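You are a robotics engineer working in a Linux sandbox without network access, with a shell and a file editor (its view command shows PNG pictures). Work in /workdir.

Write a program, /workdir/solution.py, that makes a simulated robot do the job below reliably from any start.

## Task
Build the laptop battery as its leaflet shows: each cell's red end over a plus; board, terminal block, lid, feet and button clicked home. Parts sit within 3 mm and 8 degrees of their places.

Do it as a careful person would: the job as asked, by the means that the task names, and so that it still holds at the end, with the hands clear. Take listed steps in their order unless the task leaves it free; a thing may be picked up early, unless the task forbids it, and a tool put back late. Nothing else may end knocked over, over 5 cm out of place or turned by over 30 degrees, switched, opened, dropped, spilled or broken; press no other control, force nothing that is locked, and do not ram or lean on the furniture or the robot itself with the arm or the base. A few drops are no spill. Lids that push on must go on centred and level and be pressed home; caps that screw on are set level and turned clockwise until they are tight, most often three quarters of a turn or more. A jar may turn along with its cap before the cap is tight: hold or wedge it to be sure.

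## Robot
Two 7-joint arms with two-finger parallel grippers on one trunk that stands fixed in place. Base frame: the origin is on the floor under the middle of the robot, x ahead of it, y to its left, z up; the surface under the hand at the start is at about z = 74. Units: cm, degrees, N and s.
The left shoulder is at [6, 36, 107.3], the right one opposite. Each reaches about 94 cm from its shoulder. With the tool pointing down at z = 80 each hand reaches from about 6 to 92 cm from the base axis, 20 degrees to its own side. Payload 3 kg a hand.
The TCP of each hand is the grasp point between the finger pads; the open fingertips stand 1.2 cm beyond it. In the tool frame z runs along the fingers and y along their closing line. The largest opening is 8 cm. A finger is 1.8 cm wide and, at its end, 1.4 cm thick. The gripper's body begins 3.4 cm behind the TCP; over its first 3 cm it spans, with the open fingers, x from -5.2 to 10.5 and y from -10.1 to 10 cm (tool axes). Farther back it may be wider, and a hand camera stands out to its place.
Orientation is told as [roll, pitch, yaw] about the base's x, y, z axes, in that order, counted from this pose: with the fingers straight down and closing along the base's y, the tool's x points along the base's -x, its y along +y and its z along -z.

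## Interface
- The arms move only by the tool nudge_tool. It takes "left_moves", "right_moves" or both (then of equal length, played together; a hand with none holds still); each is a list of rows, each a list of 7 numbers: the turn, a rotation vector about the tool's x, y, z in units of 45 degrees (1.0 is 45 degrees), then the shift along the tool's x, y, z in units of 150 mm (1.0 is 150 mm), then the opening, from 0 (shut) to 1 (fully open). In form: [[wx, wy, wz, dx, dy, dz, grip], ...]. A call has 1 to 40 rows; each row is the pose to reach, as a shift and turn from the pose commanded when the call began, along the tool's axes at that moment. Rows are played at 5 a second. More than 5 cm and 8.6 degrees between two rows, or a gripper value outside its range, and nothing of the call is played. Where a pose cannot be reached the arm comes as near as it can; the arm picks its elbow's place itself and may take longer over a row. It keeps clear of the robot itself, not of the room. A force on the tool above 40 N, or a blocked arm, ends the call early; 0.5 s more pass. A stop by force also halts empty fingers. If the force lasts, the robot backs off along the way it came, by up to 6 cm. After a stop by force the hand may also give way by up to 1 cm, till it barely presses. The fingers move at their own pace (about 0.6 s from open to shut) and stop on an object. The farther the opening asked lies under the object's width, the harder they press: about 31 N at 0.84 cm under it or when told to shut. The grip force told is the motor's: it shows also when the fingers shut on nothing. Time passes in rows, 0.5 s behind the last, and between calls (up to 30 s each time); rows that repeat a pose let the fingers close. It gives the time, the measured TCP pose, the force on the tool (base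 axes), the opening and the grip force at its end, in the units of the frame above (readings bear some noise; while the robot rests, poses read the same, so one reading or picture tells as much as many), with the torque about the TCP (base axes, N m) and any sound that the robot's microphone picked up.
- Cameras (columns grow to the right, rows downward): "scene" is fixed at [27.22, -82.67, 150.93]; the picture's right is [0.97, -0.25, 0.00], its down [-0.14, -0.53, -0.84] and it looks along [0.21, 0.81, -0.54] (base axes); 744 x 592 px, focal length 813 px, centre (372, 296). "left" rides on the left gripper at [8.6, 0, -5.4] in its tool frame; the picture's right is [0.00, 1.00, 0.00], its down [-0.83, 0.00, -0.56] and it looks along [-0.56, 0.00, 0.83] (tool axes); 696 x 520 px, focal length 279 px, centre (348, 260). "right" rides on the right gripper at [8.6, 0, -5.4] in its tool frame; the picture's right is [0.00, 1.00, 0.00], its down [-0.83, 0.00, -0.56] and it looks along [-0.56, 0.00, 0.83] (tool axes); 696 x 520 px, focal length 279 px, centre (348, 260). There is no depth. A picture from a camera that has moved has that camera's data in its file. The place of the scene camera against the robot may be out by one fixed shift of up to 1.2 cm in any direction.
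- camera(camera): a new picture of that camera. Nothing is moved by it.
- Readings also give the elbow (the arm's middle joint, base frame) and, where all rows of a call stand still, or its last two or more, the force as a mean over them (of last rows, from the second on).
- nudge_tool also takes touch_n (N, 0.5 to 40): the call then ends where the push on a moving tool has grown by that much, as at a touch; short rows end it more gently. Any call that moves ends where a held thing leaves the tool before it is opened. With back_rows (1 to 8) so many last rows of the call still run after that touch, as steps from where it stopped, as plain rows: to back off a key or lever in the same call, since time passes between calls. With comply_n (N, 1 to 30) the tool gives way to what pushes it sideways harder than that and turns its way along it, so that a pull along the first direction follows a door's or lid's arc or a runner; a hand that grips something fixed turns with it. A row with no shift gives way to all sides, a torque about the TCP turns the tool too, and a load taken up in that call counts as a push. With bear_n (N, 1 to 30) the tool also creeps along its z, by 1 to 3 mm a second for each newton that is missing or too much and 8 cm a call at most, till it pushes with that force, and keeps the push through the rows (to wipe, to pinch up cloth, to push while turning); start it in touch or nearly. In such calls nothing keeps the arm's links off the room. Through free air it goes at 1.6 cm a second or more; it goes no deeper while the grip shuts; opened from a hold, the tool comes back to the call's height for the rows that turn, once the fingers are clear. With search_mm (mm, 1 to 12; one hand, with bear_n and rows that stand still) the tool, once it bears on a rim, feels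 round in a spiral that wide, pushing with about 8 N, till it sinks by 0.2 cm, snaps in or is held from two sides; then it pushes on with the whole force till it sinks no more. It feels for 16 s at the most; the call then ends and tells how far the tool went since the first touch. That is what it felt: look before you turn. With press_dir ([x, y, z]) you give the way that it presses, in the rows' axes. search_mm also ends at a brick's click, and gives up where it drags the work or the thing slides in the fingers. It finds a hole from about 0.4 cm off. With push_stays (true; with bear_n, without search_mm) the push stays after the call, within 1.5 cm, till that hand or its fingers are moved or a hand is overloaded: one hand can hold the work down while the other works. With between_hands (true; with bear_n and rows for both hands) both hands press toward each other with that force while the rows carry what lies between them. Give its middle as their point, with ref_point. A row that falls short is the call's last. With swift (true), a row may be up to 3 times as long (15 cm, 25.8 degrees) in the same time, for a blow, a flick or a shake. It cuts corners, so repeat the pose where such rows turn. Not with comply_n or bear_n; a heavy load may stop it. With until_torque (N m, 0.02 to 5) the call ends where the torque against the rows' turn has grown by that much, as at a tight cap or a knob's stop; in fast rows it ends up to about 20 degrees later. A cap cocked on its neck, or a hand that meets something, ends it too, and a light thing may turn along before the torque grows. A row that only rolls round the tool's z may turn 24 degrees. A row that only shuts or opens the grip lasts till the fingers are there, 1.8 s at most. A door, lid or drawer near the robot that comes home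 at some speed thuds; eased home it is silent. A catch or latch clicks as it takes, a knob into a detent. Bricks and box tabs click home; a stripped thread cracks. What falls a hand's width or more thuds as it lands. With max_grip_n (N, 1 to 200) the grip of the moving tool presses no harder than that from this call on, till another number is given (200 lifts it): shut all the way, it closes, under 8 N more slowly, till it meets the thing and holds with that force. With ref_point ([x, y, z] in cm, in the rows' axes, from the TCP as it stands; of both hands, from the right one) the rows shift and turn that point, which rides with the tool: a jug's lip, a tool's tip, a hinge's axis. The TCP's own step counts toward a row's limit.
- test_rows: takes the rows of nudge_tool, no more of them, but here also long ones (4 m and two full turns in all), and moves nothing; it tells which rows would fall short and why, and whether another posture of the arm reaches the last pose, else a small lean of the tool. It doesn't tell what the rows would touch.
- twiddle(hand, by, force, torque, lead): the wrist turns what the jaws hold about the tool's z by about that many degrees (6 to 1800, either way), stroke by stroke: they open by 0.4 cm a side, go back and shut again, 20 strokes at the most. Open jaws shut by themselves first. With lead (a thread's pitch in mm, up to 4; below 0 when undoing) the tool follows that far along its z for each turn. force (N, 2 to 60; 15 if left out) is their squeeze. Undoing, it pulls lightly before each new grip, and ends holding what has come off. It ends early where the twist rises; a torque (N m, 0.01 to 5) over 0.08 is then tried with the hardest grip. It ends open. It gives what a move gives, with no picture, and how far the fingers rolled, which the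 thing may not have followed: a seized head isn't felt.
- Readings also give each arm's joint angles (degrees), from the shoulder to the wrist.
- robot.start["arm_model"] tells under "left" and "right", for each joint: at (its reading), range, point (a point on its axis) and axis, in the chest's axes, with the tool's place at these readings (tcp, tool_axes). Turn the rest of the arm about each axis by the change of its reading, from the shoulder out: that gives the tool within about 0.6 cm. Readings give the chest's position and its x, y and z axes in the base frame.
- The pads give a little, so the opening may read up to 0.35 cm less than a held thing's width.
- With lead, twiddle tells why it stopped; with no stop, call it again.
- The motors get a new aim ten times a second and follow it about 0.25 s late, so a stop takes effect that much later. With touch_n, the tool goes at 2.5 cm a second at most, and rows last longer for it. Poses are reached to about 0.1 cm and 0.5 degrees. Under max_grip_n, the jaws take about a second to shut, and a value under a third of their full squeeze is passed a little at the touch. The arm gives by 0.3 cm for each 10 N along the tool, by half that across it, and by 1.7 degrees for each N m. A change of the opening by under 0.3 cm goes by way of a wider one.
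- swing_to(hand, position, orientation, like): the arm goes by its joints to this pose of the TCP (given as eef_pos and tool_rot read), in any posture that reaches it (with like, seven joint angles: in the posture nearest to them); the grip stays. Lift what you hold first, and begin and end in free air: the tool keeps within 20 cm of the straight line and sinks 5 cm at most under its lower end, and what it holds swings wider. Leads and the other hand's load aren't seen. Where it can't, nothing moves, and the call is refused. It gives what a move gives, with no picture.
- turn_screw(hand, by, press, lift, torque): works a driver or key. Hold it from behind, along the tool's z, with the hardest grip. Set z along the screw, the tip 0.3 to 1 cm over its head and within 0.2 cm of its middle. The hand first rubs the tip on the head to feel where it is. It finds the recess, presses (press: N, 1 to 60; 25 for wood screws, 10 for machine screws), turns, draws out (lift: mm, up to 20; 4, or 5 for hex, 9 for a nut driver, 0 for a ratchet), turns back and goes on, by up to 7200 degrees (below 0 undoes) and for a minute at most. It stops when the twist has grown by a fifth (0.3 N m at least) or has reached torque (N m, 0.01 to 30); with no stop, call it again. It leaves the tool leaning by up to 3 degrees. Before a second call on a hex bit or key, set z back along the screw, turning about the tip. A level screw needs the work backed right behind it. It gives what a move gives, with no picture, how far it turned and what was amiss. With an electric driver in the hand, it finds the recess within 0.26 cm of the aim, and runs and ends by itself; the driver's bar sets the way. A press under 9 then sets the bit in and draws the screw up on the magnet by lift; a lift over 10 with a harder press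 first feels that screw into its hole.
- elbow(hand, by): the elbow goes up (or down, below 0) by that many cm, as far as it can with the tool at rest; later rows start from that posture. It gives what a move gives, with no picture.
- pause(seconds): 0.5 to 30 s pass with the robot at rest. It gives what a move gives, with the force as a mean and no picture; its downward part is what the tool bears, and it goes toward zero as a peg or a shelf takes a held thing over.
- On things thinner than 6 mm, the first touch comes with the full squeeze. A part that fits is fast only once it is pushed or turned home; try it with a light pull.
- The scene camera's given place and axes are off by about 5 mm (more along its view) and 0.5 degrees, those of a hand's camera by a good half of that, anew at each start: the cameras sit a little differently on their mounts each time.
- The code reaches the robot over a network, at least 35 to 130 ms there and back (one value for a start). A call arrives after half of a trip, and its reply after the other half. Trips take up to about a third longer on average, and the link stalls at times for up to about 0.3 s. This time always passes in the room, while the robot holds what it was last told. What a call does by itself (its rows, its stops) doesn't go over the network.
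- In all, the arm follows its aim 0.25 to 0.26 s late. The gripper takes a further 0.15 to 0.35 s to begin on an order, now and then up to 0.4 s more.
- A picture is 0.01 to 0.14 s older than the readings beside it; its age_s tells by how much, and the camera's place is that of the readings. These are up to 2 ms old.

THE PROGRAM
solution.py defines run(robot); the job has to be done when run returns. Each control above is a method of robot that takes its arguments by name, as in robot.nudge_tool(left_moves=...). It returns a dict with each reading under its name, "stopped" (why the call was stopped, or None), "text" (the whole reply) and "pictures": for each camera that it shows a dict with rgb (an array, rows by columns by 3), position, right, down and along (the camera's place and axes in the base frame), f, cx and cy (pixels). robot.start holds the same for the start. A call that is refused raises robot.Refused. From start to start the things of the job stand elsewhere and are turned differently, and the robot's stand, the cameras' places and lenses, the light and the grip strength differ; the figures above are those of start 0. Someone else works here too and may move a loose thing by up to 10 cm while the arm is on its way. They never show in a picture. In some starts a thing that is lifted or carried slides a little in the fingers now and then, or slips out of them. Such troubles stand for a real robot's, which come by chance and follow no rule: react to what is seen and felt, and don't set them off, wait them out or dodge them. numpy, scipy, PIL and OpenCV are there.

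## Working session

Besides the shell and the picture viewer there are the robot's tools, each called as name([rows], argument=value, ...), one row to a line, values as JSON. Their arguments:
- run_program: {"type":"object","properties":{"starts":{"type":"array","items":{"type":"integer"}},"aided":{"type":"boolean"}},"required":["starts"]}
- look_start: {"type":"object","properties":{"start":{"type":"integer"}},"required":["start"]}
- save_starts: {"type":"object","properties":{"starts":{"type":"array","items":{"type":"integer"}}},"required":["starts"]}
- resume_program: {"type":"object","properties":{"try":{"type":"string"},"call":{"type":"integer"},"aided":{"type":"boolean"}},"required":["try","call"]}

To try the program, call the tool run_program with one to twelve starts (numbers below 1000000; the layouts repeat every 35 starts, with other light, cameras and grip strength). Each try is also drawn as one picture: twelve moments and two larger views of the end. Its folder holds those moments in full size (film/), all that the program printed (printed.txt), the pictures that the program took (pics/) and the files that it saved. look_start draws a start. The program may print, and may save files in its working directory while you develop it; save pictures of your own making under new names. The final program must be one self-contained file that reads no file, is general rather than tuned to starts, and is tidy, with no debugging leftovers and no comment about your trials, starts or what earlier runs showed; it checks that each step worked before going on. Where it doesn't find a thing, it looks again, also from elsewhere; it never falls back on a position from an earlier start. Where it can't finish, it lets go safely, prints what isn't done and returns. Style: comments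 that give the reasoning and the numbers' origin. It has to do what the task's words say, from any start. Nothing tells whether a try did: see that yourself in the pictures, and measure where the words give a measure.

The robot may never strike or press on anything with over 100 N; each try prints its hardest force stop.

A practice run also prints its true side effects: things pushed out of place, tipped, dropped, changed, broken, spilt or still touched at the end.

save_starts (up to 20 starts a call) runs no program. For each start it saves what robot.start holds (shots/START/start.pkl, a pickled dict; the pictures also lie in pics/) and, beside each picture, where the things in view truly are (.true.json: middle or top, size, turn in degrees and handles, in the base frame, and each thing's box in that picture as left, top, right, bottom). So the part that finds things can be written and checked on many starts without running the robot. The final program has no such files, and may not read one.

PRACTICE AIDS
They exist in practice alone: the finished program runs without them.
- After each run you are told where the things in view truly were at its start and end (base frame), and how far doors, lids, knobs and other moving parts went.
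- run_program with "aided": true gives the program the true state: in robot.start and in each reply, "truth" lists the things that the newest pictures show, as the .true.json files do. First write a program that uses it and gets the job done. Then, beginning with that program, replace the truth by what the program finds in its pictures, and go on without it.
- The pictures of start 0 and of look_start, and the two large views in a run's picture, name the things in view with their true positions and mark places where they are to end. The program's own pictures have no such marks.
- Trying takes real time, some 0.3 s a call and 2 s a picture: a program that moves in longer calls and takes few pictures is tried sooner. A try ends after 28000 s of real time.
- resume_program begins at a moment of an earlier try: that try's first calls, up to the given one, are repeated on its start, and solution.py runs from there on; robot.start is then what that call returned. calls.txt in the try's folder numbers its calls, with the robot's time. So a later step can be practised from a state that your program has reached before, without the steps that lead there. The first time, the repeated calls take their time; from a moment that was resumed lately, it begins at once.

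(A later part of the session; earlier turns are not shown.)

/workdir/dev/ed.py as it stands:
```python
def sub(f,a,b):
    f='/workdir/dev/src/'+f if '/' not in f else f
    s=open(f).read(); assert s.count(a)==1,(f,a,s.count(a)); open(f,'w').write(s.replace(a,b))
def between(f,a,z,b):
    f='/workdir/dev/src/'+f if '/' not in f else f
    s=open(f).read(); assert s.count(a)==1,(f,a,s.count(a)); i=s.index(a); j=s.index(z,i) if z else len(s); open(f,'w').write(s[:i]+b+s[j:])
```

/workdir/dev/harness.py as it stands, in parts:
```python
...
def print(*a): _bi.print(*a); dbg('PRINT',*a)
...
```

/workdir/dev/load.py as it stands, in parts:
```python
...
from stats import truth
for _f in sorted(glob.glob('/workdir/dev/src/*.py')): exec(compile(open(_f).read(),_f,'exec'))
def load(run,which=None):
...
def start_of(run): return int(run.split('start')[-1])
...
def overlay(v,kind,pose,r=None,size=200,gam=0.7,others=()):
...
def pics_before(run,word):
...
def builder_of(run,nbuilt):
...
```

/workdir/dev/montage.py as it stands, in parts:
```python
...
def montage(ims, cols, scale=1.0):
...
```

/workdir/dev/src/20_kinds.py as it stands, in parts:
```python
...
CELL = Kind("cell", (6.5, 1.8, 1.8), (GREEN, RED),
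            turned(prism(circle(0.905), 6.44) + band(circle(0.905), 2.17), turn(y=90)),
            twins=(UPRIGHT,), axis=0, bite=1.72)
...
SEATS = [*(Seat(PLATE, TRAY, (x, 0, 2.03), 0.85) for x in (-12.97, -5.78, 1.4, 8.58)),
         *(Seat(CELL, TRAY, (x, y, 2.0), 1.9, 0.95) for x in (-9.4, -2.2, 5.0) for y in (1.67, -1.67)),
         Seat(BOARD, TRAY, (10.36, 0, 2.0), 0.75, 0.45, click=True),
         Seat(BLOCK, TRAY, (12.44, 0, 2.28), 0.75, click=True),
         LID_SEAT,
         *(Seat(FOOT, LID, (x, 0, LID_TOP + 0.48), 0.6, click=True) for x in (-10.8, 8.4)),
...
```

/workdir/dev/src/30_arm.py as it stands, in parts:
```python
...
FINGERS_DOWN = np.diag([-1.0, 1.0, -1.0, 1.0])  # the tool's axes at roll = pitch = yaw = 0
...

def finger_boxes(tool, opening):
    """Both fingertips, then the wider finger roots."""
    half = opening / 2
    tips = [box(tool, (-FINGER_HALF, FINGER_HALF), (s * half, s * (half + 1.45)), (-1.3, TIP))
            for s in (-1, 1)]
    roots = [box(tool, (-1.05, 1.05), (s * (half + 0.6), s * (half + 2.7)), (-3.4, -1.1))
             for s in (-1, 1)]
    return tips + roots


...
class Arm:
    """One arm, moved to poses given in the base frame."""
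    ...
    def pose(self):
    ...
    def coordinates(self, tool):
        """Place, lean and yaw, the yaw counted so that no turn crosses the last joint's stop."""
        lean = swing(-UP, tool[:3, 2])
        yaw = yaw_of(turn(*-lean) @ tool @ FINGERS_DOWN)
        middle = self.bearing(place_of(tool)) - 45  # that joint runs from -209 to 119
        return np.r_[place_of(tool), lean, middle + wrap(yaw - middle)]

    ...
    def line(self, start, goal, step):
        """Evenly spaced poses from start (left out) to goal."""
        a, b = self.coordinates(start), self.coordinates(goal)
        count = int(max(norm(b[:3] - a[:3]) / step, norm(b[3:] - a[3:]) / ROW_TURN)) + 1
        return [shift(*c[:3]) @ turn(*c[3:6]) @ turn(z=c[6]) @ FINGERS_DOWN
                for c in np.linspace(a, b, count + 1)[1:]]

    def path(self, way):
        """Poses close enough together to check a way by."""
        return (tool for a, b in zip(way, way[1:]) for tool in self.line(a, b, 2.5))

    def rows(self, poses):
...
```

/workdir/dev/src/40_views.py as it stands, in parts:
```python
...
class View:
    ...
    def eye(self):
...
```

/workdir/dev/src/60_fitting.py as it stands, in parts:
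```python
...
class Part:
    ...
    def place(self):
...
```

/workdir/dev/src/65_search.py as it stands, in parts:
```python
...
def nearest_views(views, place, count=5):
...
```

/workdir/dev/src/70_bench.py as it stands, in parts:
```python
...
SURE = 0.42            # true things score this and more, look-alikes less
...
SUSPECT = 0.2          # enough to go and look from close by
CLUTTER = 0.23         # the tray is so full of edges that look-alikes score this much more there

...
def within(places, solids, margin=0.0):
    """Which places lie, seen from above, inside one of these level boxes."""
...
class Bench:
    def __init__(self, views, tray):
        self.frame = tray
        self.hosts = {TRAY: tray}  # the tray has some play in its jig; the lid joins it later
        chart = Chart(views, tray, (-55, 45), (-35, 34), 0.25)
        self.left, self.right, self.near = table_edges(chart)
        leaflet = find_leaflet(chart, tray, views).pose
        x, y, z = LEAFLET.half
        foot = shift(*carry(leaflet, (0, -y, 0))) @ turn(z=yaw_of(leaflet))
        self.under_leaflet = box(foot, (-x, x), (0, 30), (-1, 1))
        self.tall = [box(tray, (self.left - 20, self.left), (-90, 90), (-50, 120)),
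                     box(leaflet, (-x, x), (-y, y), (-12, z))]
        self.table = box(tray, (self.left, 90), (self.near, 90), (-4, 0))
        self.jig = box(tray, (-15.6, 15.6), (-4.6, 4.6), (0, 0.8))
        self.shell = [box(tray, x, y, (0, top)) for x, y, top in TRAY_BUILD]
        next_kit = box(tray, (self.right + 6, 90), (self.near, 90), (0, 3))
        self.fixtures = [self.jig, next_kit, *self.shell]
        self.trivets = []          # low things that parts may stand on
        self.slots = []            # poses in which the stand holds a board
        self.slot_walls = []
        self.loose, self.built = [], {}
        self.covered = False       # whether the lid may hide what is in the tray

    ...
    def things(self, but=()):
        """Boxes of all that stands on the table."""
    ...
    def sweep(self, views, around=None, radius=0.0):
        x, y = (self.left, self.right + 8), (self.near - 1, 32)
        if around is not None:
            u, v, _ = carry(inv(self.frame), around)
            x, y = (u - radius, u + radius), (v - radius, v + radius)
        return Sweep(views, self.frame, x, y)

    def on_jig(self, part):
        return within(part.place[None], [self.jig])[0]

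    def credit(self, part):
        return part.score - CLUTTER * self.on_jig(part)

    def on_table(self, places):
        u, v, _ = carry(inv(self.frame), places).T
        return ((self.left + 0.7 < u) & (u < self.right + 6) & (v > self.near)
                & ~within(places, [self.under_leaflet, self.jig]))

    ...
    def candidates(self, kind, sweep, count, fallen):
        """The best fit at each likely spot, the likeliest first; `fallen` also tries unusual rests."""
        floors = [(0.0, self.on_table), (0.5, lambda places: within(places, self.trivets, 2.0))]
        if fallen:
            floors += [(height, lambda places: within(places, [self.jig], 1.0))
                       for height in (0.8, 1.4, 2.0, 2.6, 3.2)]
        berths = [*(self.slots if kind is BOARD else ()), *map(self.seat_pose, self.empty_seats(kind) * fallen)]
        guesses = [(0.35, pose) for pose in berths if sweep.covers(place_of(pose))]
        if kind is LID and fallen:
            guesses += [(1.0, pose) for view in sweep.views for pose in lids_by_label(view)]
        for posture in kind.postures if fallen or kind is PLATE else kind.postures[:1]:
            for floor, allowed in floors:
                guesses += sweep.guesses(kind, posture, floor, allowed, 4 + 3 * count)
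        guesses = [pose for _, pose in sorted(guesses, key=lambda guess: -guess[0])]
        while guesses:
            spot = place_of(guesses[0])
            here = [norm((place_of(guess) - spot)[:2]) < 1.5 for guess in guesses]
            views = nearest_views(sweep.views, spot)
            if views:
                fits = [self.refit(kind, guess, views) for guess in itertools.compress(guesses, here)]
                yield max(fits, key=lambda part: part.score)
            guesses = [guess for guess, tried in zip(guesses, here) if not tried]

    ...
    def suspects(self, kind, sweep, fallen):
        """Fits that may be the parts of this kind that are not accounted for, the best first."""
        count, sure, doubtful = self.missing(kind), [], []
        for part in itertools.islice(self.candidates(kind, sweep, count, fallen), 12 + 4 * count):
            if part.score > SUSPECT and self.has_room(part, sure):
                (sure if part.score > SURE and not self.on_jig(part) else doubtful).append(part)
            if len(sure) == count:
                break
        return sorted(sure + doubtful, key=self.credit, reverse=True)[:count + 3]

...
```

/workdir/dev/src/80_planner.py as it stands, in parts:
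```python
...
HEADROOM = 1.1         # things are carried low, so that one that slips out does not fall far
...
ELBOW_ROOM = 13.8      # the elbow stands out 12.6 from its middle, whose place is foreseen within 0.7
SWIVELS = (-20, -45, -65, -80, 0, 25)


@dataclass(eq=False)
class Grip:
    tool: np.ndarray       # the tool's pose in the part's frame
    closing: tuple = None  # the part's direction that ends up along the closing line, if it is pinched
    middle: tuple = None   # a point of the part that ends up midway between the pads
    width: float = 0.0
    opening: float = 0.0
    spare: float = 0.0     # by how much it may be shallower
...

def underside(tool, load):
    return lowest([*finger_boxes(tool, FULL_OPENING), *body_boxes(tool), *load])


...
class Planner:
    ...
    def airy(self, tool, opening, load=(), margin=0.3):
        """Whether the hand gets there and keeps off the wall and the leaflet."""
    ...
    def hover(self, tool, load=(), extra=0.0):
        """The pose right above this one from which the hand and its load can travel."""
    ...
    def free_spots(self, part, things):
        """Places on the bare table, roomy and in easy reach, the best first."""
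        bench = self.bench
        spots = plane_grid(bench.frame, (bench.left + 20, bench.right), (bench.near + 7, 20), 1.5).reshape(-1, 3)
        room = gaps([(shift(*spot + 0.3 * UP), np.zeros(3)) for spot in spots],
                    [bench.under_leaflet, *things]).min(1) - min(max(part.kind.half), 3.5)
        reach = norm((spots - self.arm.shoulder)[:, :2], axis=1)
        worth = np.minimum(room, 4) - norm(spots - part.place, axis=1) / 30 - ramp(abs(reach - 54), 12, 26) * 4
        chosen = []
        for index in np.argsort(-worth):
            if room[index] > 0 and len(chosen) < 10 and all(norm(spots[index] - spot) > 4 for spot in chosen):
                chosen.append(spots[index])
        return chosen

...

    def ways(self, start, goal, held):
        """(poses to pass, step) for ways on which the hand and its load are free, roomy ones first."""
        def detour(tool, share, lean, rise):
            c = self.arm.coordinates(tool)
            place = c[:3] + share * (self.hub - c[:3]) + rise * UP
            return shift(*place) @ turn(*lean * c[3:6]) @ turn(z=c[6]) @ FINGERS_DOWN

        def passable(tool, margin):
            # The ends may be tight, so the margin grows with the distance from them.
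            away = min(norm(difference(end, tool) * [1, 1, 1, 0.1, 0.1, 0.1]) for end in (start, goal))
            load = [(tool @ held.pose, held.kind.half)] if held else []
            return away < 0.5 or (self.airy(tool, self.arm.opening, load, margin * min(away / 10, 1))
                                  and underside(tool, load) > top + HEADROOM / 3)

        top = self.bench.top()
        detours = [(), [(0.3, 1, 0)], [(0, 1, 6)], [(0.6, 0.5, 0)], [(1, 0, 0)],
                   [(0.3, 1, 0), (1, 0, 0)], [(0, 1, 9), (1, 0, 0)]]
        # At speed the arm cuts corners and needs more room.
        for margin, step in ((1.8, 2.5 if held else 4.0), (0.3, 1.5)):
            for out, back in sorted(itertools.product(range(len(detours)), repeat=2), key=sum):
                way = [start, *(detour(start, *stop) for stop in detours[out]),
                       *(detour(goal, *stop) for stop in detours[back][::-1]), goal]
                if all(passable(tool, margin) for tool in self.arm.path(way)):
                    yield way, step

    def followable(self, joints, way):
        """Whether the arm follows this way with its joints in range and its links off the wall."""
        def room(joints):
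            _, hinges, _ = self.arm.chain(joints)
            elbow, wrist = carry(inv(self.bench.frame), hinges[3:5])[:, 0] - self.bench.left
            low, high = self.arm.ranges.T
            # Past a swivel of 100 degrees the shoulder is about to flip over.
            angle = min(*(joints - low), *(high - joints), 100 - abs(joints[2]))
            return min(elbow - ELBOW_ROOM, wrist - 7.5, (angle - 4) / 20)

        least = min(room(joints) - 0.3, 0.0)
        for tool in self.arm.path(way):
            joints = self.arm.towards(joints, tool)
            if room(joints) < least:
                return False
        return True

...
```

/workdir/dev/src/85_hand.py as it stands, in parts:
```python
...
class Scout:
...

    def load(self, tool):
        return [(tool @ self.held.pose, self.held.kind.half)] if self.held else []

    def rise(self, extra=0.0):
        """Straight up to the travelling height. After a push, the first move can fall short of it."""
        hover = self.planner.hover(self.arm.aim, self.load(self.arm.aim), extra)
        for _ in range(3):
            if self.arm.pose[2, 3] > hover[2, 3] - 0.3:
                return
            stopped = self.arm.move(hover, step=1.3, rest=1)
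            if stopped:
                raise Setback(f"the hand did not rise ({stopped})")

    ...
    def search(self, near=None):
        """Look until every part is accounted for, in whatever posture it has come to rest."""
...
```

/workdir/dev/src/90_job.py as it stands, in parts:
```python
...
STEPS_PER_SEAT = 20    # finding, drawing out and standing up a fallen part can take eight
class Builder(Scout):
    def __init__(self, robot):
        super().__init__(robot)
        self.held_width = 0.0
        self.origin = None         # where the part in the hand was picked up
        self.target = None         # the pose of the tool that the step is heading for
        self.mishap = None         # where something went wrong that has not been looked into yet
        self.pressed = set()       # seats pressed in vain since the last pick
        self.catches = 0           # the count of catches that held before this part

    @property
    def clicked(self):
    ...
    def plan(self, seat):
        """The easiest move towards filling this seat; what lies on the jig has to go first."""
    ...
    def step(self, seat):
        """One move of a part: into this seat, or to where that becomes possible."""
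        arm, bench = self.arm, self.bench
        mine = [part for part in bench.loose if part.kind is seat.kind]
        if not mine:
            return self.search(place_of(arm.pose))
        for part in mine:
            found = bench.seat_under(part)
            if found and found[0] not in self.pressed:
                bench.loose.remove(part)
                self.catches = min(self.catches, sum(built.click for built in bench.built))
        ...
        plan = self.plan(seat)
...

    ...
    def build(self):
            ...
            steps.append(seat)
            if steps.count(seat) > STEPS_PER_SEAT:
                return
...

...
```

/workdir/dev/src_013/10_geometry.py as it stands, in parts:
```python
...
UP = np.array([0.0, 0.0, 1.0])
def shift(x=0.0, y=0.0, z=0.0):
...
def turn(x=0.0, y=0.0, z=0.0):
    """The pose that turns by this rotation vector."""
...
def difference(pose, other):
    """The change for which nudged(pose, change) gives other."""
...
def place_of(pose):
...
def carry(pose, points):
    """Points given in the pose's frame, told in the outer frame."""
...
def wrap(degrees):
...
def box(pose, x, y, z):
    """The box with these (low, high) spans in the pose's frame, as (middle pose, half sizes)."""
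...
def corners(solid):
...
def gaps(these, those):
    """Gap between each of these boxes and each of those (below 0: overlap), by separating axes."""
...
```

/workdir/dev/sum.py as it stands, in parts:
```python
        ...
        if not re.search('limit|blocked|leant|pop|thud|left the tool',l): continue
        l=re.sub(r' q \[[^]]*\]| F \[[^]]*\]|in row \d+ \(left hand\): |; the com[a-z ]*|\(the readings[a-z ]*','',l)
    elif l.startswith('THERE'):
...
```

```bash
cd /workdir && export OMP_NUM_THREADS=1 && cat > dev/rolls.py <<'E'
exec(open('dev/load.py').read())
import re
pat=re.compile(r"\. (\d+) t(\d+) (\{.*?\})? ?\[(.*?)\] \[(.*?)\] F")
BB=pickle.load(open('out/benches.pkl','rb')); rows=[]
for d in sorted(sum([glob.glob('runs/%s_*'%r) for r in sys.argv[1:]],[])):
    if not os.path.exists(d+'/cal.npz'): continue
    tray=np.load(d+'/cal.npz')['tray']; M=[json.loads(l) for l in open(d+'/views.jsonl')]; plan=''; inj=False
    for l in open(d+'/log.txt'):
        if l.startswith('PLAN'): plan=l
        if l.startswith('INJECT'): inj=True; continue
        m=pat.search(l)
        if m and 'cell' in plan and ('left the tool' in l or inj):
            n=int(m.group(1)); pos=np.array(eval(m.group(4))); rot=eval(m.group(5))
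            src=np.array(re.findall(r'\[(.*?)\]',plan)[0].split(),float)[:3]
            old=[np.array(t['centre']) for x in M if x['n']<n for t in x['truth'] or [] if t['name'].endswith('cell')]
            old=[o for o in old if norm((o-src)[:2])>2.2 and o[2]<76.5]
            new=[np.array(t['centre']) for x in [x for x in M if x['n']>n][:16] for t in x['truth'] or [] if t['name'].endswith('cell') and min(norm(o-t['centre']) for o in old)>0.5 and t['centre'][2]<78]
            a=carry(inv(tray),pos); b=BB[start_of(d)%35][0]
            under=gaps([(shift(*pos[:2],74.5)@turn(z=rot[2]+90*plan.strip().endswith('6.5')),CELL.half)],[b['jig'],*b['trivets']])[0]
            e=carry(inv(tray),new[min(2,len(new)-1)]) if new else np.full(3,np.nan)
            rows.append((np.nan_to_num(norm((e-a)[:2]),nan=99),'%s %s at %s axis-to-u %3.0f -> %s  over %s'%(d[5:],'I' if inj else ' ',a.round(1),abs(wrap(2*(rot[2]+90+90*plan.strip().endswith('6.5')))/2),e.round(1),[k for k,g in zip(('jig','rest','stand'),under) if g<0])))
        inj=False
for r in sorted(rows): print('%4.1f'%r[0],r[1])
E
python dev/rolls.py 013 015 016 017 018 019 020 021
```

```text
 0.0 020_start39   at [ 17.4 -17.    5.9] axis-to-u  34 -> [ 17.4 -17.    1. ]  over []
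 0.2 021_start44   at [ 22.8 -16.6   5.4] axis-to-u  31 -> [ 22.7 -16.5   0.9]  over []
 0.2 019_start7   at [ 15.5 -13.8   5.9] axis-to-u  60 -> [ 15.4 -13.6   0.9]  over []
 0.2 020_start36   at [-34.1   3.6   5.8] axis-to-u   3 -> [-34.1   3.4   0.9]  over []
 0.3 017_start8   at [-12.8  12.9   5.7] axis-to-u  78 -> [-13.   12.9   0.9]  over []
 0.4 019_start3 I at [ 20.3 -16.4   5.8] axis-to-u  47 -> [ 19.9 -16.6   1. ]  over []
 0.5 020_start36   at [10.2 -9.4  5.9] axis-to-u  86 -> [10.6 -9.6  0.9]  over []
 0.7 019_start7   at [ 15.  -13.2   5.9] axis-to-u  64 -> [ 15.5 -13.7   0.9]  over []
 0.8 015_start8   at [-19.6  16.8   5.6] axis-to-u  41 -> [-20.3  17.2   0.9]  over []
 0.9 020_start39   at [-17.7   4.2   6.3] axis-to-u  79 -> [-17.6   3.4   1. ]  over []
 1.1 019_start32 I at [-10.3  -1.4   5.8] axis-to-u   8 -> [-9.6 -2.3  2.8]  over ['jig']
 1.1 020_start39   at [-17.8   4.5   6.3] axis-to-u  79 -> [-17.7   3.4   1. ]  over []
 1.1 020_start68   at [-25.7 -17.    5.6] axis-to-u  35 -> [-26.3 -18.    0.9]  over []
 1.2 019_start7   at [-17.  -12.5   5.7] axis-to-u  72 -> [-18.1 -12.2   0.9]  over []
 1.6 013_start9   at [-18.4  -2.    6.6] axis-to-u  88 -> [-16.8  -1.7   0.9]  over []
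 1.7 019_start12 I at [-22.2  -0.2   5.9] axis-to-u   8 -> [-23.9  -0.9   1.3]  over ['rest']
 3.5 019_start7 I at [ -5.7 -16.1   5.9] axis-to-u  74 -> [ -6.  -19.6   0.9]  over ['stand']
 3.7 019_start4 I at [  0.7 -15.2   8.1] axis-to-u  23 -> [ -1.5 -18.2   0.9]  over ['stand']
 4.0 018_start15   at [-27.6   2.5   7.1] axis-to-u  37 -> [-31.2   0.8   1.1]  over ['rest']
 5.2 020_start44   at [-9.2 -2.4  5.6] axis-to-u   7 -> [-7.2 -7.2  0.9]  over ['jig']
 5.2 020_start36   at [ 6.3 -6.8  5.9] axis-to-u  64 -> [10.6 -9.6  0.9]  over ['jig', 'stand']
 5.3 019_start3 I at [ 20.8 -17.4   5.6] axis-to-u  35 -> [ 15.9 -15.4   1. ]  over []
 5.7 021_start68   at [-19.4  -2.5   5.4] axis-to-u  36 -> [-25.   -1.7   1.3]  over ['rest']
 6.3 016_start5   at [ 14.7 -14.4   5.5] axis-to-u  59 -> [  8.4 -13.7   1. ]  over []
 6.5 013_start5   at [ -4.6 -13.6   6.9] axis-to-u  18 -> [-11.1 -12.8   1.4]  over ['stand']
 7.6 013_start5   at [-10.9  -1.3   6.7] axis-to-u  14 -> [-14.3  -8.1   0.9]  over ['jig']
 8.0 015_start5   at [ 19.4 -11.3   6. ] axis-to-u  84 -> [ 26.6 -14.8   1. ]  over []
 8.8 018_start10   at [ 20.2 -13.4   5.8] axis-to-u  71 -> [ 11.7 -11.    0.9]  over []
 9.0 018_start16   at [-2.9  0.9  5.8] axis-to-u   3 -> [-8.9 -5.7  0.9]  over ['jig']
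 9.0 021_start36   at [ 7.6 -2.4  5.4] axis-to-u  10 -> [ 12.3 -10.    0.9]  over ['jig']
 9.5 013_start9   at [-9.7  1.8  6.8] axis-to-u   2 -> [-18.4  -2.    0.9]  over ['jig']
 9.9 020_start44   at [  8.5 -12.3   6.5] axis-to-u   5 -> [-0.7 -8.8  1.6]  over ['stand']
12.1 017_start17   at [-6.7  1.2  6.2] axis-to-u   7 -> [-18.3   4.9   1.2]  over ['jig']
13.9 020_start39   at [-23.8  -7.1   6.8] axis-to-u  57 -> [-35.5 -14.7   1. ]  over ['rest']
16.5 019_start12 I at [  9.5 -14.    5.7] axis-to-u  55 -> [24.4 -7.   0.9]  over []
19.0 019_start33 I at [ -5.2 -15.6   6.7] axis-to-u  69 -> [-21.7 -24.9 -73.1]  over ['stand']
19.6 020_start68   at [ -1.  -17.8   6.9] axis-to-u  78 -> [-20.7 -17.2   0.9]  over ['stand']
23.5 021_start44   at [ 22.9 -16.9   4. ] axis-to-u  47 -> [ 5.  -1.6  2. ]  over []
27.4 020_start44   at [  9.2 -13.7   8.5] axis-to-u  78 -> [-11.  -32.3 -73.1]  over []
32.3 020_start39   at [ 5.3 -7.6  5.8] axis-to-u  56 -> [37.6 -9.4  1.2]  over ['jig', 'stand']
```

```bash
cd /workdir && export OMP_NUM_THREADS=1 && cat > /tmp/t.py <<'E'
exec(open('dev/load.py').read())
from collections import defaultdict
BB=pickle.load(open('out/benches.pkl','rb')); D=defaultdict(list)
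for s,(d,T) in BB.items():
    for t in T:
        if t['name'].split()[-1] in ('shell','rest','leaflet') or t['name'].startswith(('battery','contact','protec','termin','release','slotted')): continue
        c=carry(inv(d['frame']),t['centre']); D[t['name']].append(np.r_[c,t['size'],t['yaw']])
for k,v in D.items(): print(k,len(v),np.min(v,0),np.max(v,0))
run='runs/020_start39'
ks=[k for k,m in enumerate(map(json.loads,open(run+'/views.jsonl'))) if any(t['name'].endswith('cell') and t['centre'][1]<-20 for t in m['truth'] or [])][:8]
print(ks)
E
python /tmp/t.py
```

```text
computer board 5 [ 43.48 -11.7    0.77  13.    11.8    1.7  -92.  ] [ 43.54 -11.51   0.87  13.    11.8    1.7  -92.  ]
top plate 5 [ 46.54   5.28   0.57  14.    13.     1.3  -88.  ] [ 46.57   5.49   0.67  14.    13.     1.3  -88.  ]
[79, 80, 81, 82, 83, 84, 85, 86]
```

```bash
cd /workdir && grep -c like runs/02[01]_*/log.txt runs/018*/log.txt | tr '\n' ' ' | sed 's/runs\///g; s/\/log.txt//g'; echo; grep -h like runs/02[01]_*/log.txt runs/018*/log.txt | sed -E 's/.* w ([0-9.]+) .*/\1/' | tr '\n' ' '; echo; cat > dev/heights.py <<'E'
import re,sys,glob,numpy as np
pat=re.compile(r"\. (\d+) t(\d+) (\{.*?\})? ?\[([-\d., ]*?)\] \[([-\d., ]*?)\] F \[(.*?)\] w ([\d.]+) ")
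H=[]
for d in sorted(sum([glob.glob('runs/%s_*'%r) for r in sys.argv[1:]],[])):
    gw=None
    for l in open(d+'/log.txt'):
        if l.startswith('PLAN'):
            gw=float(l.split()[-1]) if 'cell' in l else None
            if gw: H.append(0)
        m=pat.search(l)
        if m and gw and gw-0.25<float(m.group(7))<gw+0.05: H[-1]=max(H[-1],eval(m.group(4))[2]-74)
print(len(H),np.histogram(H,[0,4,5,6,7,8,10,12,15,30]))
E
python dev/heights.py 018 020 021; sed -n 40,60p dev/t_plan.py
```

```text
020_start36:2 020_start38:0 020_start39:28 020_start40:2 020_start41:1 020_start42:2 020_start44:2 020_start47:1 020_start48:0 020_start65:2 020_start67:0 020_start68:1 021_start36:1 021_start39:0 021_start44:1 021_start68:1 018_start10:2 018_start14:0 018_start15:1 018_start16:0 018_start20:2 018_start23:1 018_start24:0 018_start26:2 018_start27:0 018_start28:2 018_start29:0 018_start31:0 
7.98 7.99 7.99 7.99 7.93 8.01 8.01 8.02 8.02 8.02 8.02 8.02 8.02 8.02 8.02 8.02 8.02 8.02 8.02 8.02 8.02 8.02 8.02 8.02 8.02 8.02 8.02 8.02 8.02 8.02 1.91 8.03 3.2 1.89 8.0 3.18 7.98 6.59 7.85 7.85 3.15 3.21 3.19 3.21 3.2 7.96 7.9 3.19 8.01 3.2 3.21 7.98 3.2 7.98 
250 (array([ 16,   0, 162,  58,   2,   8,   1,   2,   1]), array([ 0,  4,  5,  6,  7,  8, 10, 12, 15, 30]))
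  runs={start_of(r)%35:r for r in sorted(glob.glob('runs/*'))[::-1] if r>'runs/009' and os.path.exists(r+'/cal.npz') and len(glob.glob(r+'/pics/*left.png'))>18}
  for s in sorted(runs)[int(sys.argv[1])::2] if len(sys.argv)==2 else map(int,sys.argv[2:]):
    b=builder_of(runs[s]); t0=time.time(); print(s,simulate(b,SEATS),'%.0fs'%(time.time()-t0),flush=True)
```

```bash
cd /workdir && export OMP_NUM_THREADS=1 && cp -r dev/src out/src_021 && cat > /tmp/e.py <<'E'
exec(open('/workdir/dev/ed.py').read())
sub('30_arm.py','''        """Place, lean and yaw, the yaw counted so that no turn crosses the last joint's stop."""''','''        """Place, lean and yaw. The lean turns along with the yaw, so that a load stays level,
        and the yaw is counted so that no turn crosses the last joint's stop."""''')
sub('30_arm.py','return np.r_[place_of(tool), lean, middle','return np.r_[place_of(tool), carry(turn(z=-yaw), lean), middle')
between('30_arm.py','        return [shift(*c[:3]) @ turn(*c[3:6])','    def path','''        return [tool_at(c) for c in np.linspace(a, b, count + 1)[1:]]

''')
sub('30_arm.py','''def finger_boxes(''','''def tool_at(coordinates):
    """The pose that has this place, lean and yaw (see Arm.coordinates)."""
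    return shift(*coordinates[:3]) @ turn(z=coordinates[6]) @ turn(*coordinates[3:6]) @ FINGERS_DOWN


def finger_boxes(''')
between('80_planner.py','    def ways(self','    def followable','''    def ways(self, start, goal, held):
        """(poses to pass, step) for ways on which the hand and its load are free, the safest first.

        A part is carried slowly, and if it can be, low and far from the table's near edge:
        a cell that slips out can roll for 20 cm and more.
        """
        def detour(tool, low, share, lean, rise):
            c = self.arm.coordinates(tool)
            along, _, height = carry(inv(bench.frame), c[:3])
            middle = carry(bench.frame, (np.clip(along, -12, 12), -4, height)) if low else self.hub
            tool = tool_at(np.r_[c[:3] + share * (middle - c[:3]) + rise * UP, lean * c[3:6], c[6]])
            return self.hover(tool, load_of(tool, held))

        def inland(tool):
            return bench.from_edge(place_of(tool)) > min(INLAND, *(
                bench.from_edge(place_of(end)) + norm(place_of(tool - end)) / 2 - 1 for end in ends))

        def passable(tool, margin):
            # The ends may be tight, so the margin grows with the distance from them.
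            away = min(norm(difference(end, tool) * [1, 1, 1, 0.1, 0.1, 0.1]) for end in ends)
            load = load_of(tool, held)
            return away < 0.5 or (self.airy(tool, self.arm.opening, load, margin * min(away / 10, 1))
                                  and underside(tool, load) > top + HEADROOM / 3)

        bench, top, ends = self.bench, self.bench.top(), (start, goal)
        for low, margin, step in CARRYING if held else EMPTY_HANDED:
            detours = LOW_DETOURS if low else HIGH_DETOURS
            for out, back in sorted(itertools.product(range(len(detours)), repeat=2), key=sum):
                way = [start, *(detour(start, low, *stop) for stop in detours[out]),
                       *(detour(goal, low, *stop) for stop in detours[back][::-1]), goal]
                if all((not low or inland(tool)) and passable(tool, margin) for tool in self.arm.path(way)):
                    yield way, step

''')
sub('80_planner.py','''SWIVELS = (-20, -45, -65, -80, 0, 25)
''','''SWIVELS = (-20, -45, -65, -80, 0, 25)
INLAND = 17.0          # this far from the table's near edge, the stand lies between a cell and the edge
# Whether to stay low, the room to keep, and the length of a row. At speed the arm cuts corners.
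CARRYING = ((True, 1.8, 1.4), (True, 0.3, 1.4), (False, 0.3, 1.4))
EMPTY_HANDED = ((False, 1.8, 4.0), (False, 0.3, 1.5))
# Stops of a detour: share of the way to the table's middle, share of the lean kept, and rise.
LOW_DETOURS = ((), [(0.3, 1, 0)], [(0.6, 1, 0)], [(1, 1, 0)], [(1, 0, 0)], [(0.3, 1, 0), (1, 0, 0)])
HIGH_DETOURS = ((), [(0.3, 1, 0)], [(0, 1, 6)], [(0.6, 0.5, 0)], [(1, 0, 0)],
                [(0.3, 1, 0), (1, 0, 0)], [(0, 1, 9), (1, 0, 0)])
''')
sub('80_planner.py','''def underside(''','''def load_of(tool, held):
    return [(tool @ held.pose, held.kind.half)] if held else []


def underside(''')
sub('80_planner.py','''        chosen = []
''','''        worth += np.minimum(bench.from_edge(spots), INLAND) / 4
        chosen = []
''')
sub('70_bench.py','''    def on_jig(self, part):''','''    def from_edge(self, places):
        return carry(inv(self.frame), places)[..., 1] - self.near

    def on_jig(self, part):''')
between('85_hand.py','    def load(self','    def rise','')
import re
for f in ('85_hand.py','90_job.py'):
    p='/workdir/dev/src/'+f; s=open(p).read(); open(p,'w').write(re.sub(r'self\.load\(([\w.]+)\)',r'load_of(\1, self.held)',s))
# the next kit
sub('70_bench.py','''        next_kit = box(tray, (self.right + 6, 90), (self.near, 90), (0, 3))
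        self.fixtures = [self.jig, next_kit, *self.shell]''','''        # Another kit lies on the next table; a cell can roll onto the low rims of its first things.
        self.next_rims = box(tray, (self.right + 7, self.right + 12), (self.near, 32), (0, 0.45))
        next_kit = box(tray, (self.right + 12, 90), (self.near, 90), (0, 2))
        self.fixtures = [self.jig, self.next_rims, next_kit, *self.shell]''')
sub('70_bench.py','(self.left, self.right + 8), (self.near - 1, 32)','(self.left, self.right + 15), (self.near - 1, 32)')
sub('70_bench.py','(u < self.right + 6) & (v','(u < self.right + 7) & (v')
sub('70_bench.py','''        return part.score - CLUTTER * self.on_jig(part)''','''        return part.score - CLUTTER * self.in_clutter(part)''')
sub('70_bench.py','''    def credit(self, part):''','''    def in_clutter(self, part):
        return within(part.place[None], [self.jig, self.next_rims])[0]

    def credit(self, part):''')
sub('70_bench.py','part.score > SURE and not self.on_jig(part)','part.score > SURE and not self.in_clutter(part)')
sub('70_bench.py','''                       for height in (0.8, 1.4, 2.0, 2.6, 3.2)]
''','''                       for height in (0.8, 1.4, 2.0, 2.6, 3.2)]
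            floors += [(0.3, lambda places: within(places, [self.next_rims], 1.0))]
''')
sub('70_bench.py','# the tray is so full of edges that look-alikes score this much more there','# where there are many edges, as in the tray, look-alikes score this much more')
E
python /tmp/e.py; ./mk; cat > /tmp/t.py <<'E'
exec(open('dev/load.py').read())
run='runs/020_start39'; B=builder_of(run,9); b=B.bench
L=pics_before(run,'EXAMINED cell [47.03 18.87'); print(L[:1]); k=L[0][0]
tray,V=load(run,range(k+1,k+60))
for i,v in enumerate(V):
    if v.eye[2]>96.5: print(v.k,end=' ')
V=[v for v in V if v.eye[2]>96.5][:12]
t0=time.time(); S=b.suspects(CELL,b.sweep(V),True); print(time.time()-t0)
for q in S: print(q.place,q.pose[:3,0],q.score)
q=S[0]; b.loose=[q]; p=B.plan(SEATS[9]); print(bool(p.seat),p.cost,B.arm.coordinates(q.pose@p.grip.tool))
cv2.imwrite('out/a.png',montage([overlay(v,CELL,q.pose,r=100,size=400) for v in nearest_views(V,q.place,3)],3))
E
python /tmp/t.py
```

```text
[(133, 'EXAMINED cell [47.03 18.87 77.74] 0.69')]
134 135 136 137 138 139 140 141 142 143 144 145 189 190 191 192 3.8756847381591797
[ 39.32 -22.03  74.94] [-0.98  0.19  0.01] 0.7063185155676808
[46.88 17.33 77.2 ] [ 0.01 -1.   -0.  ] 0.42896451758748805
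[49.97 18.71 78.07] [ 0.02 -1.   -0.08] 0.35669223759197605
True 3.4918117806747606 [  39.33  -22.03   75.69   -0.02   -0.7     0.   -191.17]
```

View /workdir/out/a.png

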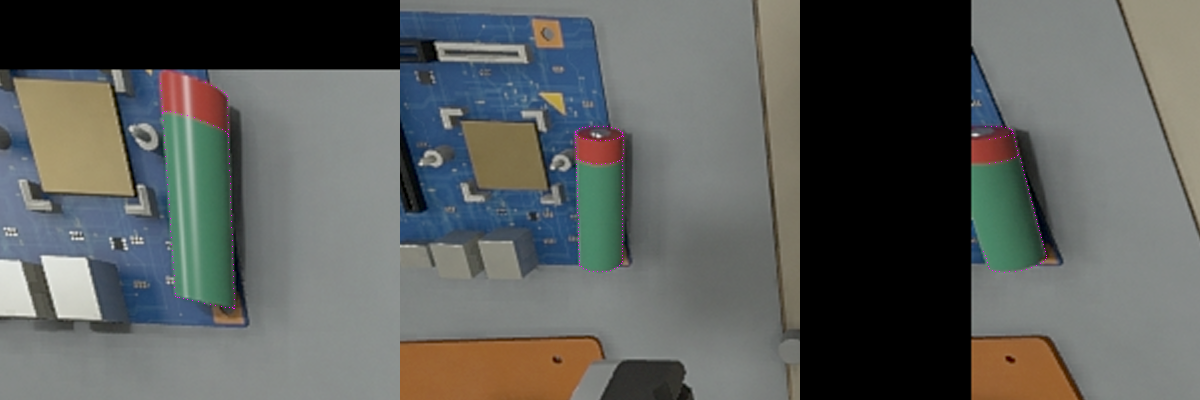

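```bash
cd /workdir && export OMP_NUM_THREADS=1 && cat > /tmp/e.py <<'E'
exec(open('/workdir/dev/ed.py').read())
sub('90_job.py','''        if not mine:
            return self.search(place_of(arm.pose))
''','''        self.searches = 0 if mine else self.searches + 1
        if not mine:
            return self.search(place_of(arm.pose))
''')
sub('90_job.py','if steps.count(seat) > STEPS_PER_SEAT:','if steps.count(seat) > STEPS_PER_SEAT or self.searches > 2:')
sub('90_job.py','''before this part
''','''before this part
        self.searches = 0          # in a row, for a part that is needed now
''')
E
python /tmp/e.py; awk '/PLAN board/,/PLAN terminal/' runs/020_start48/log.txt | sed -E 's/ q \[[^]]*\] e -?[0-9]+//; s/in row [0-9]+ \(left hand\): //; s/the force on the tool changed by as much as was asked/TOUCH/; s/; the com[a-z ]*//; s/\{.touch_n.: ([0-9.]*)\}/T\1/; s/, / /g' | grep -v -E ' pic |truth contact|T8.0' | cut -c1-170 | head -70
```

```text
PLAN board True 0.0 [ 36.19  10.49  76.76  -0.24   0.2    0.   -90.12] 4.4
  . 314 t544  [36.02 10.39 79.3] [0.1 -0.1 -89.7] F [0.1 -0.9 -0.2] w 5.83   
     truth protection board [36.2 10.5 75.4] uvz [  5.04 -12.51   1.46] yaw -90.0 tilt 0 tool [0.12 0.17 3.9 ] held 
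THERE board False 1 0.3 [-0.04 -0.01  0.02  0.01  0.12 -0.25] 0.73 0.47 True
  . 317 t547  [36.16 10.53 78.13] [-0.3 -0.3 -90.3] F [0.3 -1.0 -0.6] w 5.83   
  . 318 t550 T4.0 [36.15 10.47 76.71] [-0.2 0.1 -90.3] F [-0.2 0.9 -0.6] w 5.83   | board [0.  0.1 1.3] tilt 0
  . 319 t552  [36.16 10.46 76.74] [-0.2 0.1 -90.3] F [-0.2 0.5 0.8] w 4.32   | board [0.  0.  1.3] tilt 0
  . 320 t554  [36.2 10.56 80.25] [-0.2 0.1 -90.3] F [0.4 -0.3 0.6] w 4.32   | board [0.  0.  1.4] tilt 0
  . 321 t556  [48.72 5.15 80.35] [0.1 0.4 -90.3] F [-0.4 -0.3 0.0] w 4.32   | board [ 0.  -0.   1.4] tilt 0
     truth protection board [48.7  5.2 79. ] uvz [10.33 -0.01  5.06] yaw -90.0 tilt 0 tool [ 0.04 -0.02  1.35] held [0.06 0.   1.35]
HELD board [ 0.06 -0.02  1.34] [ 0.02  0.02  0.01  0.   -0.81  0.  ] 0.72 wide [ 0.01  0.02  0.01  0.02 -0.75 -0.01] 0.71
  . 324 t559  [48.76 5.15 78.22] [0.1 -0.5 -90.0] F [0.0 -0.2 -0.1] w 4.32   | board [0.1 0.  1.3] tilt 1
  . 325 t560  [48.77 5.15 78.23] [0.1 -0.5 -90.0] F [0.3 0.8 0.9] w 4.32   | board [0.1 0.  1.3] tilt 1
  . 326 t561  [48.67 5.09 78.36] [0.1 -0.5 -90.0] F [-0.9 -0.5 -0.4] w 4.32   | board [0.  0.  1.4] tilt 1
  . 327 t562  [48.76 5.15 78.24] [-0.4 -0.7 -89.9] F [0.9 0.2 0.4] w 4.32   | board [0.1 0.  1.3] tilt 1
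  . 328 t563  [48.71 4.98 78.24] [0.1 -0.5 -90.0] F [-0.7 -0.7 -0.7] w 4.32   | board [ 0.  -0.   1.3] tilt 1
  . 329 t564 T4.0 [48.71 5.05 77.92] [0.1 -0.4 -90.0] F [-0.2 1.2 0.7] w 4.32 TOUCH| board [ 0.1 -0.   1.3] tilt 0
LOWERED board 0.64 0
  . 330 t566  [48.57 5.12 80.26] [0.1 -0.5 -90.0] F [0.8 0.1 -0.7] w 4.32   | board [-0.   0.   1.4] tilt 1
     truth protection board [48.6  5.1 78.9] uvz [10.43 -0.11  4.96] yaw -90.0 tilt 1 tool [-0.01  0.03  1.36] held [ 0.06 -0.02  1.34]
HELD board [ 0.06 -0.02  1.34] [-0.    0.   -0.    0.02  0.43  0.06] 0.74 wide [-0.01  0.    0.   -0.    0.4   0.06] 0.73
  . 333 t568  [48.71 5.06 78.25] [0.0 -0.4 -90.5] F [-0.5 0.8 0.6] w 4.32   | board [ 0.  -0.   1.3] tilt 0
  . 334 t570  [48.73 5.17 78.27] [-0.1 0.0 -89.9] F [0.2 -0.5 -0.1] w 4.32   | board [ 0.  -0.   1.4] tilt 0
  . 335 t570  [48.73 5.19 78.37] [-0.1 0.0 -90.0] F [-0.9 -0.7 0.0] w 4.32   | board [ 0.  -0.   1.3] tilt 0
  . 336 t571  [48.73 5.12 78.24] [0.1 -0.5 -90.0] F [0.2 0.6 -0.9] w 4.32   | board [-0.  -0.   1.3] tilt 1
  . 337 t572  [48.73 5.11 78.25] [0.1 -0.5 -90.0] F [0.0 0.0 0.0] w 4.32   | board [ 0.  -0.   1.3] tilt 1
  . 338 t575 T4.0 [48.83 5.14 77.84] [-0.2 0.0 -90.0] F [0.0 0.2 0.1] w 4.32 TOUCH| board [ 0.1 -0.   1.3] tilt 0
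LOWERED board 0.56 0
  . 339 t576  [48.76 5.11 80.3] [-0.1 0.0 -89.9] F [0.7 -0.1 -1.0] w 4.32   | board [ 0.1 -0.1  1.3] tilt 0
     truth protection board [48.7  5.2 79. ] uvz [10.33 -0.01  5.06] yaw -90.0 tilt 0 tool [ 0.09 -0.06  1.3 ] held [ 0.06 -0.02  1.34]
HELD board [ 0.06 -0.02  1.34] [ 0.    0.   -0.    0.02 -0.21  0.02] 0.75 wide [ 0.02  0.   -0.01  0.02 -0.32  0.03] 0.75
  . 342 t579  [48.69 4.96 78.34] [0.0 -0.4 -90.4] F [-0.2 0.1 -0.1] w 4.32   | board [0.  0.  1.3] tilt 0
  . 343 t580  [48.76 5.01 78.24] [0.0 -0.4 -90.0] F [0.2 1.0 0.1] w 4.32   | board [-0.   0.   1.3] tilt 0
  . 344 t582 T4.0 [48.77 5.12 77.89] [0.0 -0.4 -90.0] F [-0.4 1.3 0.0] w 4.32 TOUCH| board [-0.   0.   1.3] tilt 0
LOWERED board 0.61 0
  . 345 t583  [48.7 5.1 80.22] [0.0 -0.4 -89.9] F [0.1 0.3 0.5] w 4.32   | board [0.  0.  1.3] tilt 0
     truth protection board [48.7  5.1 78.9] uvz [10.43 -0.01  4.96] yaw -90.0 tilt 0 tool [0.01 0.   1.32] held [ 0.06 -0.02  1.34]
HELD board [ 0.06 -0.02  1.34] [-0.01  0.    0.    0.04  0.37  0.01] 0.74 wide [-0.01  0.    0.    0.03  0.36  0.01] 0.75
  . 348 t586  [48.75 5.29 78.32] [-0.2 0.1 -89.9] F [0.6 0.4 0.8] w 4.32   | board [0.  0.1 1.3] tilt 0
  . 349 t587  [48.69 5.14 78.21] [-0.2 0.1 -89.9] F [-0.2 -0.7 -0.2] w 4.32   | board [0.1 0.  1.3] tilt 0
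  . 350 t588  [48.69 5.15 78.22] [0.0 -0.4 -90.4] F [-0.5 0.2 -0.4] w 4.32   | board [0.1 0.  1.3] tilt 0
  . 351 t589  [48.7 5.16 78.34] [-0.2 0.1 -90.4] F [1.1 0.6 -0.6] w 4.32   | board [0.  0.  1.3] tilt 0
  . 352 t590  [48.79 5.2 78.34] [-0.2 0.1 -89.9] F [-0.1 -0.7 -0.5] w 4.32   | board [-0.   0.   1.3] tilt 0
  . 353 t592 T4.0 [48.76 5.25 77.92] [-0.2 0.0 -90.0] F [0.8 -1.4 1.1] w 4.32 TOUCH| board [0.  0.  1.3] tilt 0
LOWERED board 0.64 0
  . 354 t593  [48.69 5.32 80.33] [-0.2 0.1 -89.9] F [0.1 -0.2 0.1] w 4.32   | board [0.1 0.  1.3] tilt 0
     truth protection board [48.7  5.4 79. ] uvz [10.13 -0.01  5.06] yaw -90.0 tilt 0 tool [0.08 0.01 1.33] held [ 0.06 -0.02  1.34]
HELD board [ 0.06 -0.02  1.33] [-0.01  0.    0.    0.02  0.13  0.  ] 0.73 wide [-0.01  0.    0.    0.02  0.1   0.02] 0.73
  . 357 t596  [48.86 5.08 78.26] [0.2 0.3 -90.4] F [0.2 0.2 -0.6] w 4.32   | board [0.  0.  1.4] tilt 0
  . 358 t597  [48.86 5.08 78.26] [-0.3 0.1 -89.9] F [-0.5 -0.1 0.4] w 4.32   | board [0.  0.  1.4] tilt 0
  . 359 t598  [48.87 5.09 78.26] [-0.2 0.1 -89.9] F [0.5 1.0 0.2] w 4.32   | board [0.  0.  1.4] tilt 0
  . 360 t599  [48.82 5.18 78.27] [0.0 -0.4 -90.4] F [-0.1 0.0 0.0] w 4.32   | board [ 0.  -0.   1.4] tilt 0
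  . 361 t600  [48.82 5.17 78.27] [0.2 0.3 -90.4] F [-0.4 -0.6 0.6] w 4.32   | board [ 0.  -0.   1.4] tilt 0
  . 362 t602 T4.0 [48.81 5.09 77.87] [0.2 0.3 -90.4] F [-0.8 0.6 0.8] w 4.32 TOUCH| board [ 0.  -0.   1.3] tilt 0
LOWERED board 0.6 0
  . 363 t603  [48.75 5.16 80.32] [0.0 0.2 -90.1] F [-0.1 0.1 -0.2] w 4.32   | board [0.  0.  1.3] tilt 0
     truth protection board [48.8  5.2 79. ] uvz [10.33  0.09  5.06] yaw -90.0 tilt 0 tool [0.04 0.05 1.32] held [ 0.06 -0.02  1.33]
HELD board [ 0.06 -0.02  1.34] [ 0.02  0.   -0.01 -0.02 -0.84  0.05] 0.72 wide [ 0.03 -0.   -0.01 -0.01 -0.76  0.04] 0.72
  . 366 t606  [48.61 5.16 78.32] [-0.1 -0.9 -90.0] F [-0.1 0.3 0.1] w 4.32   | board [ 0.1 -0.   1.3] tilt 1
  . 367 t608 T4.0 [48.65 5.13 77.89] [-0.1 -0.9 -90.1] F [0.4 -1.0 -0.4] w 4.32 TOUCH| board [-0.   0.1  1.3] tilt 1
LOWERED board 0.61 0
  . 368 t609  [48.65 5.08 80.26] [-0.2 -0.5 -90.1] F [0.2 0.1 -0.7] w 4.32   | board [0.  0.1 1.4] tilt 1
     truth protection board [48.6  5.1 78.9] uvz [10.43 -0.11  4.96] yaw -90.0 tilt 1 tool [ 0.03 -0.05  1.36] held [ 0.06 -0.02  1.34]
HELD board [ 0.06 -0.02  1.34] [-0.02 -0.    0.01  0.03  0.79  0.02] 0.75 wide [-0.03 -0.    0.02  0.01  0.85  0.03] 0.75
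  . 371 t612  [48.75 4.86 78.24] [-0.2 0.1 -90.4] F [-0.5 -0.1 -0.4] w 4.32   | board [ 0.  -0.   1.3] tilt 0
  . 372 t613  [48.77 4.87 78.34] [-0.2 0.1 -90.4] F [-0.4 -1.2 0.4] w 4.32   | board [ 0.  -0.1  1.3] tilt 0
  . 373 t614  [48.76 4.86 78.24] [-0.2 0.1 -90.4] F [0.5 -0.3 0.0] w 4.32   | board [ 0.  -0.1  1.3] tilt 0
  . 374 t615  [48.7 4.96 78.35] [-0.2 0.1 -89.9] F [-0.3 -1.2 -0.3] w 4.32   | board [0.  0.  1.4] tilt 0
  . 375 t616  [48.72 4.87 78.23] [-0.2 0.1 -89.9] F [-0.1 0.5 0.0] w 4.32   | board [ 0.  -0.   1.3] tilt 0
  . 376 t618 T4.0 [48.73 5.0 77.98] [-0.2 0.1 -90.3] F [-0.5 0.3 -0.2] w 4.32 TOUCH| board [-0.  -0.   1.4] tilt 0
```

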